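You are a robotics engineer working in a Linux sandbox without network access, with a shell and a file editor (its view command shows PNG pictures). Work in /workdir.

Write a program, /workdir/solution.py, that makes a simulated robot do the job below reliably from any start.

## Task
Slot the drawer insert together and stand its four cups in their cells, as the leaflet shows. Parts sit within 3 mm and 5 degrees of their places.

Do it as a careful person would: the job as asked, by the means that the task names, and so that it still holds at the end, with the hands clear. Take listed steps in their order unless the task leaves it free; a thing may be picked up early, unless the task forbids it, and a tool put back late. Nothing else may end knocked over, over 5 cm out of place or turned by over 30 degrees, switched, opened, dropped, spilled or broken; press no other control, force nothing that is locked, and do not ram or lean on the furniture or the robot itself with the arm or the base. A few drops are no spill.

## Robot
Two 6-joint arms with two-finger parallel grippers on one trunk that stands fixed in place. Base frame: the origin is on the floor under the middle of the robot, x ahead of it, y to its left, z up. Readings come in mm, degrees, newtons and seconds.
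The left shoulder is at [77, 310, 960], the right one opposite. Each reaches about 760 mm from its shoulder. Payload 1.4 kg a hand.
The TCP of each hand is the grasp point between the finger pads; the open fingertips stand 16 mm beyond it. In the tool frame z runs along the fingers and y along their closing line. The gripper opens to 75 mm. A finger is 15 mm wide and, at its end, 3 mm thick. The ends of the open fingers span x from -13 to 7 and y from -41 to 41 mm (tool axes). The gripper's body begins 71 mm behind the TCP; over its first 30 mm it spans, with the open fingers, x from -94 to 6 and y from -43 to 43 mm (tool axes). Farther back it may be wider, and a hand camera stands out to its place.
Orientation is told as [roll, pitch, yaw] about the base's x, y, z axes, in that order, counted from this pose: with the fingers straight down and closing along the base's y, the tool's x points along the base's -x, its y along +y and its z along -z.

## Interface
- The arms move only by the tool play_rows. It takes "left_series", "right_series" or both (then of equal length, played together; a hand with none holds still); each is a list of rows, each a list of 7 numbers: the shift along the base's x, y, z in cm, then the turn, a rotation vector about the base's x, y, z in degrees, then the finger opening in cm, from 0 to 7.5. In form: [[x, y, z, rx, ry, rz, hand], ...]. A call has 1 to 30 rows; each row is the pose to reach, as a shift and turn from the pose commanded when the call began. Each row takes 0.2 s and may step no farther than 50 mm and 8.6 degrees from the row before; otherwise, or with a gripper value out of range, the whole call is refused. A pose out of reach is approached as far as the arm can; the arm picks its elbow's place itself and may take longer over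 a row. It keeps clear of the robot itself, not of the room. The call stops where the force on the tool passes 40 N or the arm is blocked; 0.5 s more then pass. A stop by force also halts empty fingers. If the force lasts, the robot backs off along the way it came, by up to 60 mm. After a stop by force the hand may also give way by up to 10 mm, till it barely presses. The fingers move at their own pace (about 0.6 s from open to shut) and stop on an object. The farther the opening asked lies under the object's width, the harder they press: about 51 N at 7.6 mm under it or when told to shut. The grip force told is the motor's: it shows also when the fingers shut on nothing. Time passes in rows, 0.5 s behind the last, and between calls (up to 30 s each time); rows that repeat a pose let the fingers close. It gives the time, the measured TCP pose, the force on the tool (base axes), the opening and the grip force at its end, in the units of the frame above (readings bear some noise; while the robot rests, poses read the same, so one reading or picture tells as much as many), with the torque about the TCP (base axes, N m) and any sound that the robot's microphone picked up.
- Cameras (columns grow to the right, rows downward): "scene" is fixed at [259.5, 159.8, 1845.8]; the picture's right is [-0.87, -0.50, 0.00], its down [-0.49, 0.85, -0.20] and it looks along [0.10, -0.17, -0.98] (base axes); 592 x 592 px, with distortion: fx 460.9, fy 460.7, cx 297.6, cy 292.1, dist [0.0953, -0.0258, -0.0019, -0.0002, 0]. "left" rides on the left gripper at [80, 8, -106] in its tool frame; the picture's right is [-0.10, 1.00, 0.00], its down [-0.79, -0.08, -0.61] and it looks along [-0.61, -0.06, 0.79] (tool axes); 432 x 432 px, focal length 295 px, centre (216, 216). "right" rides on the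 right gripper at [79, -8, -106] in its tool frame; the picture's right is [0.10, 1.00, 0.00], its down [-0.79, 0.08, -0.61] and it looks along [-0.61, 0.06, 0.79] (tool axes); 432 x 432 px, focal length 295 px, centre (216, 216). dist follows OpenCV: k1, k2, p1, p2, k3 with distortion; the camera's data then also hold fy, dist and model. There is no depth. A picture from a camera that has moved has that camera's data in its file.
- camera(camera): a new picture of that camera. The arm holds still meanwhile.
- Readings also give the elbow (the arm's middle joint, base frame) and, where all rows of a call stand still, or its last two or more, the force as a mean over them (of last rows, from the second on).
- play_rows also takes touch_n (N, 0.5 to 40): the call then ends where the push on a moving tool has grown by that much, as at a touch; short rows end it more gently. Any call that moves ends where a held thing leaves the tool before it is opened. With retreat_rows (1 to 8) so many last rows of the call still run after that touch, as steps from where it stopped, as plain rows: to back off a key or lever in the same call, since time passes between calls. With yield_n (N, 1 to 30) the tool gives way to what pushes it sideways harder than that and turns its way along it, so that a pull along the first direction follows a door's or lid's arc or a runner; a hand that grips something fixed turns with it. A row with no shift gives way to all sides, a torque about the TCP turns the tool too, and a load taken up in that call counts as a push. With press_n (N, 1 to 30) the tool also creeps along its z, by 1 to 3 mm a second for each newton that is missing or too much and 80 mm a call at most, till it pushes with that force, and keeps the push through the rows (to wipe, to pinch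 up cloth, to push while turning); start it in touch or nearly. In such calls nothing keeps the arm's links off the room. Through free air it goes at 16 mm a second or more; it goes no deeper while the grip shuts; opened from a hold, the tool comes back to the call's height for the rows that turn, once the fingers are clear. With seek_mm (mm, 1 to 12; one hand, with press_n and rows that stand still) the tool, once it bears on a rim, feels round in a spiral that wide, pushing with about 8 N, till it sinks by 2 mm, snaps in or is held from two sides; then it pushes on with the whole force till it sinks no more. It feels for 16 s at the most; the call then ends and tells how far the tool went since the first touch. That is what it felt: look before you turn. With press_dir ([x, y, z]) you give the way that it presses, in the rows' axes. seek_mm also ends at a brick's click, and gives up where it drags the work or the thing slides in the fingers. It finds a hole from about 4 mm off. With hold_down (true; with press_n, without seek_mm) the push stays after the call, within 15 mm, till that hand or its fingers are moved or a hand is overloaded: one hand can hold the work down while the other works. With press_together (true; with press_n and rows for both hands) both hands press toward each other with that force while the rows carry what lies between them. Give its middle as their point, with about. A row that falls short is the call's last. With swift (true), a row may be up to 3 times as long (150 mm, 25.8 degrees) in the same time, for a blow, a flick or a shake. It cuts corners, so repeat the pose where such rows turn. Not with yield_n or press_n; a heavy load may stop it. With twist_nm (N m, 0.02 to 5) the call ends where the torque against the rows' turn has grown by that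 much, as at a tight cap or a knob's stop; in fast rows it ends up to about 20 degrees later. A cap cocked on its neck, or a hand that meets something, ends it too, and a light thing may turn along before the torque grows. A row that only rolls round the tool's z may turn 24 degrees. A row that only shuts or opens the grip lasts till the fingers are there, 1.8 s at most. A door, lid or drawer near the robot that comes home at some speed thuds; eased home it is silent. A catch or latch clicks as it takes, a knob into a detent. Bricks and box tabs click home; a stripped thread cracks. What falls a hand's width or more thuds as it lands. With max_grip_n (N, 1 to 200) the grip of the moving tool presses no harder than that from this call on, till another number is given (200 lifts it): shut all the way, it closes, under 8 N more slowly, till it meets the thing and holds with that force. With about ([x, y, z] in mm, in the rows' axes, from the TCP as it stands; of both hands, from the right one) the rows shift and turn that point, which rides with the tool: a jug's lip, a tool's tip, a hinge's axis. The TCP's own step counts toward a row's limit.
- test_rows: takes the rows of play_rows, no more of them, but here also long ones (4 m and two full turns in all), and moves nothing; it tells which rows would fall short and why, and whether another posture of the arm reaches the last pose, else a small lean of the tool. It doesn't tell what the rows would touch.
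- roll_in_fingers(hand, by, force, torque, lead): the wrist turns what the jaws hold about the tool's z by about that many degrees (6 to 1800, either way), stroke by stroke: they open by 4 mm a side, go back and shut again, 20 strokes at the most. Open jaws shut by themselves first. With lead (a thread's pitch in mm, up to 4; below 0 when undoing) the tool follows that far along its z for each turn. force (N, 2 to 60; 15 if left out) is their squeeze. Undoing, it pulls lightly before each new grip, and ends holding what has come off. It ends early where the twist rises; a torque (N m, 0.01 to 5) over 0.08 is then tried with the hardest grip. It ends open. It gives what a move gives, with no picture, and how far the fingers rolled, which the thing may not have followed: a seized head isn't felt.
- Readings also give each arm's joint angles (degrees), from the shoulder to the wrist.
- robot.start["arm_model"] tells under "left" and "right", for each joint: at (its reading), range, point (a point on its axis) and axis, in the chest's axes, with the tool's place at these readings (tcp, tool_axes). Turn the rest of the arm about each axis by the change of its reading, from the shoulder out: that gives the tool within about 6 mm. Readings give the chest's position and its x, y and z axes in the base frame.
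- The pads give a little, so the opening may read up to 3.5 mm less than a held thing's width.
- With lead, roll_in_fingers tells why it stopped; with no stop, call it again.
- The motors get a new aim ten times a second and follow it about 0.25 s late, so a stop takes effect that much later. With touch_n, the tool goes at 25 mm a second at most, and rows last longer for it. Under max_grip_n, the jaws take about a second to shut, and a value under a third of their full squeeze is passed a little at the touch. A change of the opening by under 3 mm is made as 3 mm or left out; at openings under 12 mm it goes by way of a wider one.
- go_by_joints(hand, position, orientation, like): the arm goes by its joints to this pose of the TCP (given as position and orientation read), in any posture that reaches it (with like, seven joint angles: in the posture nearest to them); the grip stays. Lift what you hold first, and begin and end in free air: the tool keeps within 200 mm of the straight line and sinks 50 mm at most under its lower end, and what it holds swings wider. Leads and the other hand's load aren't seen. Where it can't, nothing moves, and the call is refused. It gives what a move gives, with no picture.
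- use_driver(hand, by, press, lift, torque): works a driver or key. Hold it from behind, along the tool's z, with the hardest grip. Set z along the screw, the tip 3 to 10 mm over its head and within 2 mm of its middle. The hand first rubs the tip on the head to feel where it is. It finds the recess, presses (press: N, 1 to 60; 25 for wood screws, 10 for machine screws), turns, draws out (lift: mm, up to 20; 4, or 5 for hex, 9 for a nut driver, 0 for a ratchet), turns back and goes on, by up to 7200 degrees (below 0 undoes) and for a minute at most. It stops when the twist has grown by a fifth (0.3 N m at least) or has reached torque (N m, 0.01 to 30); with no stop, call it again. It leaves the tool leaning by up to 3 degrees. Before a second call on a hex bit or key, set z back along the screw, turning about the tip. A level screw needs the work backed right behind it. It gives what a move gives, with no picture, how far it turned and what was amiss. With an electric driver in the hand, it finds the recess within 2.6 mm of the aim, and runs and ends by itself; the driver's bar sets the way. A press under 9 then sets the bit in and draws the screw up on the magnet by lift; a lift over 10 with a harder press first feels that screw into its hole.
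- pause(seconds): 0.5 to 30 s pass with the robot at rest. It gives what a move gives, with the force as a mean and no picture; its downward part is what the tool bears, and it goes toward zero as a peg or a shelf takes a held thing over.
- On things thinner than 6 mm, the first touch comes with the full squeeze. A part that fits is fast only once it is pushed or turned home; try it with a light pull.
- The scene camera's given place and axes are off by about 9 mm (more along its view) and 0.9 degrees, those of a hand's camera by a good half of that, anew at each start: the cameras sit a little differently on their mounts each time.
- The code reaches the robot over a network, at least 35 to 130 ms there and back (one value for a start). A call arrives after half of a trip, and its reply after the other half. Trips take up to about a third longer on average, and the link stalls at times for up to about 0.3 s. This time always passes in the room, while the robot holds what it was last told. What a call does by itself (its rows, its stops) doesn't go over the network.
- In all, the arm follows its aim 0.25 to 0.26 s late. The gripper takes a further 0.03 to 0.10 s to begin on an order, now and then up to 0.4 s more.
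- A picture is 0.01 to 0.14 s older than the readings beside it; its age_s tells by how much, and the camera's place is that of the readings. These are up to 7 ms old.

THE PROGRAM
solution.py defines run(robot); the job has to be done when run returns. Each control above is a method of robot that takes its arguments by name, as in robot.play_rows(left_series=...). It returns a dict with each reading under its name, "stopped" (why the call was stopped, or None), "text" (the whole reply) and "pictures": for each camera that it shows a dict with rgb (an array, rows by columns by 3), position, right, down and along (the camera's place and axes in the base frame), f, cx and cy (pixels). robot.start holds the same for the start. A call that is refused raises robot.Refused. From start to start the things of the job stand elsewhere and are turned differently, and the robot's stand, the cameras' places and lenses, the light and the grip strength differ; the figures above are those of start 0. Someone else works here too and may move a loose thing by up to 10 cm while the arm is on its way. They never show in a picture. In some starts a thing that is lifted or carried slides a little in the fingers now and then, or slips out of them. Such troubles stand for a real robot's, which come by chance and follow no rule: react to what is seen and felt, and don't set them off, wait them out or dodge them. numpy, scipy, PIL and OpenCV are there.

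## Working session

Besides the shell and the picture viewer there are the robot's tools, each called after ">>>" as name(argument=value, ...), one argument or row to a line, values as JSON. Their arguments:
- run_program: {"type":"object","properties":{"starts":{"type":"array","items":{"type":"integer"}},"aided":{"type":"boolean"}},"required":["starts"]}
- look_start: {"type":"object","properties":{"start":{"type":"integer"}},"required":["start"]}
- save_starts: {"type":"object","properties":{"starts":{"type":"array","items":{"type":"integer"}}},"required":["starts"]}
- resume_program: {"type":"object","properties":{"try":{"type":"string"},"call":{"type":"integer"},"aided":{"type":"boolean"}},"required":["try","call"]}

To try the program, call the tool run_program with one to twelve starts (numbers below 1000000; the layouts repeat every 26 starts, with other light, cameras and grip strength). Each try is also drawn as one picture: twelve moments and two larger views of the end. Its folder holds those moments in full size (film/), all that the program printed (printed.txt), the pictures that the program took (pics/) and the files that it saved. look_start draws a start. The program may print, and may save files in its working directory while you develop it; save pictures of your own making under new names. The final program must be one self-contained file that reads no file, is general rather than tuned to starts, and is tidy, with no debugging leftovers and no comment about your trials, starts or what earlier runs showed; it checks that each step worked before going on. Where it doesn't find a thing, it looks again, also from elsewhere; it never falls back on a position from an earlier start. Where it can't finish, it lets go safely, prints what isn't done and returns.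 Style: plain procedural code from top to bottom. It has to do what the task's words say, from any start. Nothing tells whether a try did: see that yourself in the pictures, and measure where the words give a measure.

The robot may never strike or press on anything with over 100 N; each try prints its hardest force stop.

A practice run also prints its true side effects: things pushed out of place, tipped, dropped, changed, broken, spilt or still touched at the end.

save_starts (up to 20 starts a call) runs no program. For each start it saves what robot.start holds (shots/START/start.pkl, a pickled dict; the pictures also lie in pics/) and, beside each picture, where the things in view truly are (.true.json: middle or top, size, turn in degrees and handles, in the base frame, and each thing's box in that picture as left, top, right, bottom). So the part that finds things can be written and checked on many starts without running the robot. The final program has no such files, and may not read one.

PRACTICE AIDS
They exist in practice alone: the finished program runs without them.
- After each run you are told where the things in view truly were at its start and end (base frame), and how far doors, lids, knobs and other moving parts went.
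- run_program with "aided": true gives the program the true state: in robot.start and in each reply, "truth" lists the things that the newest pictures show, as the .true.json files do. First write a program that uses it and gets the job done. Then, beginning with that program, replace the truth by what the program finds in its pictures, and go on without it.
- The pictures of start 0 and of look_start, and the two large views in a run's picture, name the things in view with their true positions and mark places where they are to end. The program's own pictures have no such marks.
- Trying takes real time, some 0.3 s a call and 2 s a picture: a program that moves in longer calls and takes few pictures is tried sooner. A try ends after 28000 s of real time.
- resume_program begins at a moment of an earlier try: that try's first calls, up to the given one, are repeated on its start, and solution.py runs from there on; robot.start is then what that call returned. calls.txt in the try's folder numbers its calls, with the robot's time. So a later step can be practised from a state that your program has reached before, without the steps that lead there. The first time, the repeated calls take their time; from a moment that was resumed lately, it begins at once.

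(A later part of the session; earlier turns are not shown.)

View /workdir/pics/ends47.png

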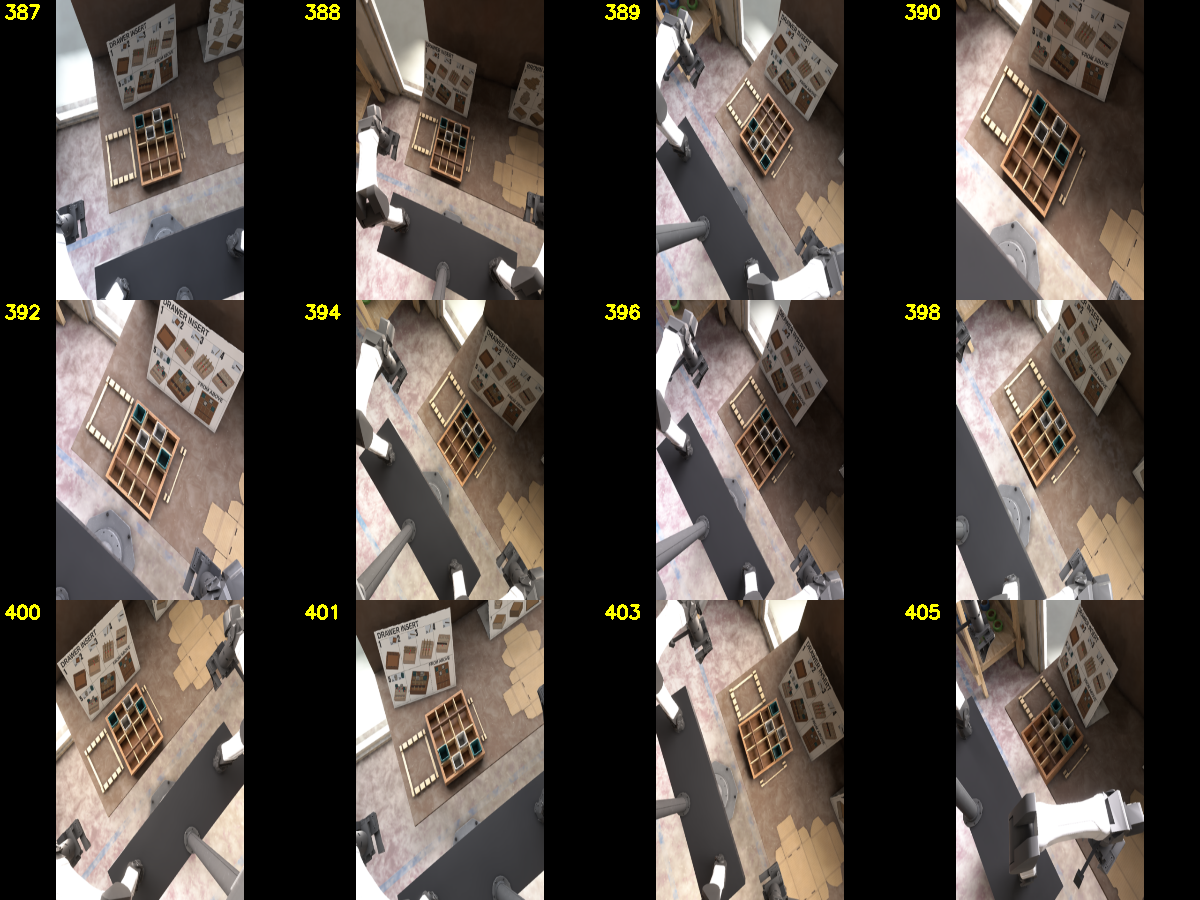

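```bash
cd /workdir && cmp solution.py dev/final_d.py && python3 -m py_compile solution.py && echo ok; grep -nE "^(import|from) " solution.py; grep -niE "debug|trial|truth|aided|open\(|pickle|imwrite|start [0-9]|TODO" solution.py; grep -n "print(" solution.py
```

```text
ok
7:from itertools import product
9:import cv2
10:import numpy as np
11:from numpy.linalg import inv, norm
12:from scipy.ndimage import maximum_filter1d
13:from scipy.spatial.transform import Rotation
639:    trials = random.normal(size=(2500, J.shape[1])) * 1.25
640:    trials[0] = 0
647:            columns = np.clip(np.rint(trials @ J.T).astype(int) + reach + 1, 0, 2 * reach + 2)
648:            scores = gain[np.arange(len(J)), columns].sum(1) - (trials ** 2).sum(1)
652:                rest = rest[((trials[rest] - trials[rest[0]]) @ ways) ** 2 @ scales > (1.2 * blur) ** 2]
653:            best, scores = trials[kept], scores[kept]
656:            trials = np.vstack([best, np.repeat(best, 70, 0) + jitter @ ways.T])
1806:    print(f"Gave up: {reason}.")
1850:    print(f"Not in place: {', '.join(missing)}." if missing else "All dividers, the bar and the cups are in their places.")
```

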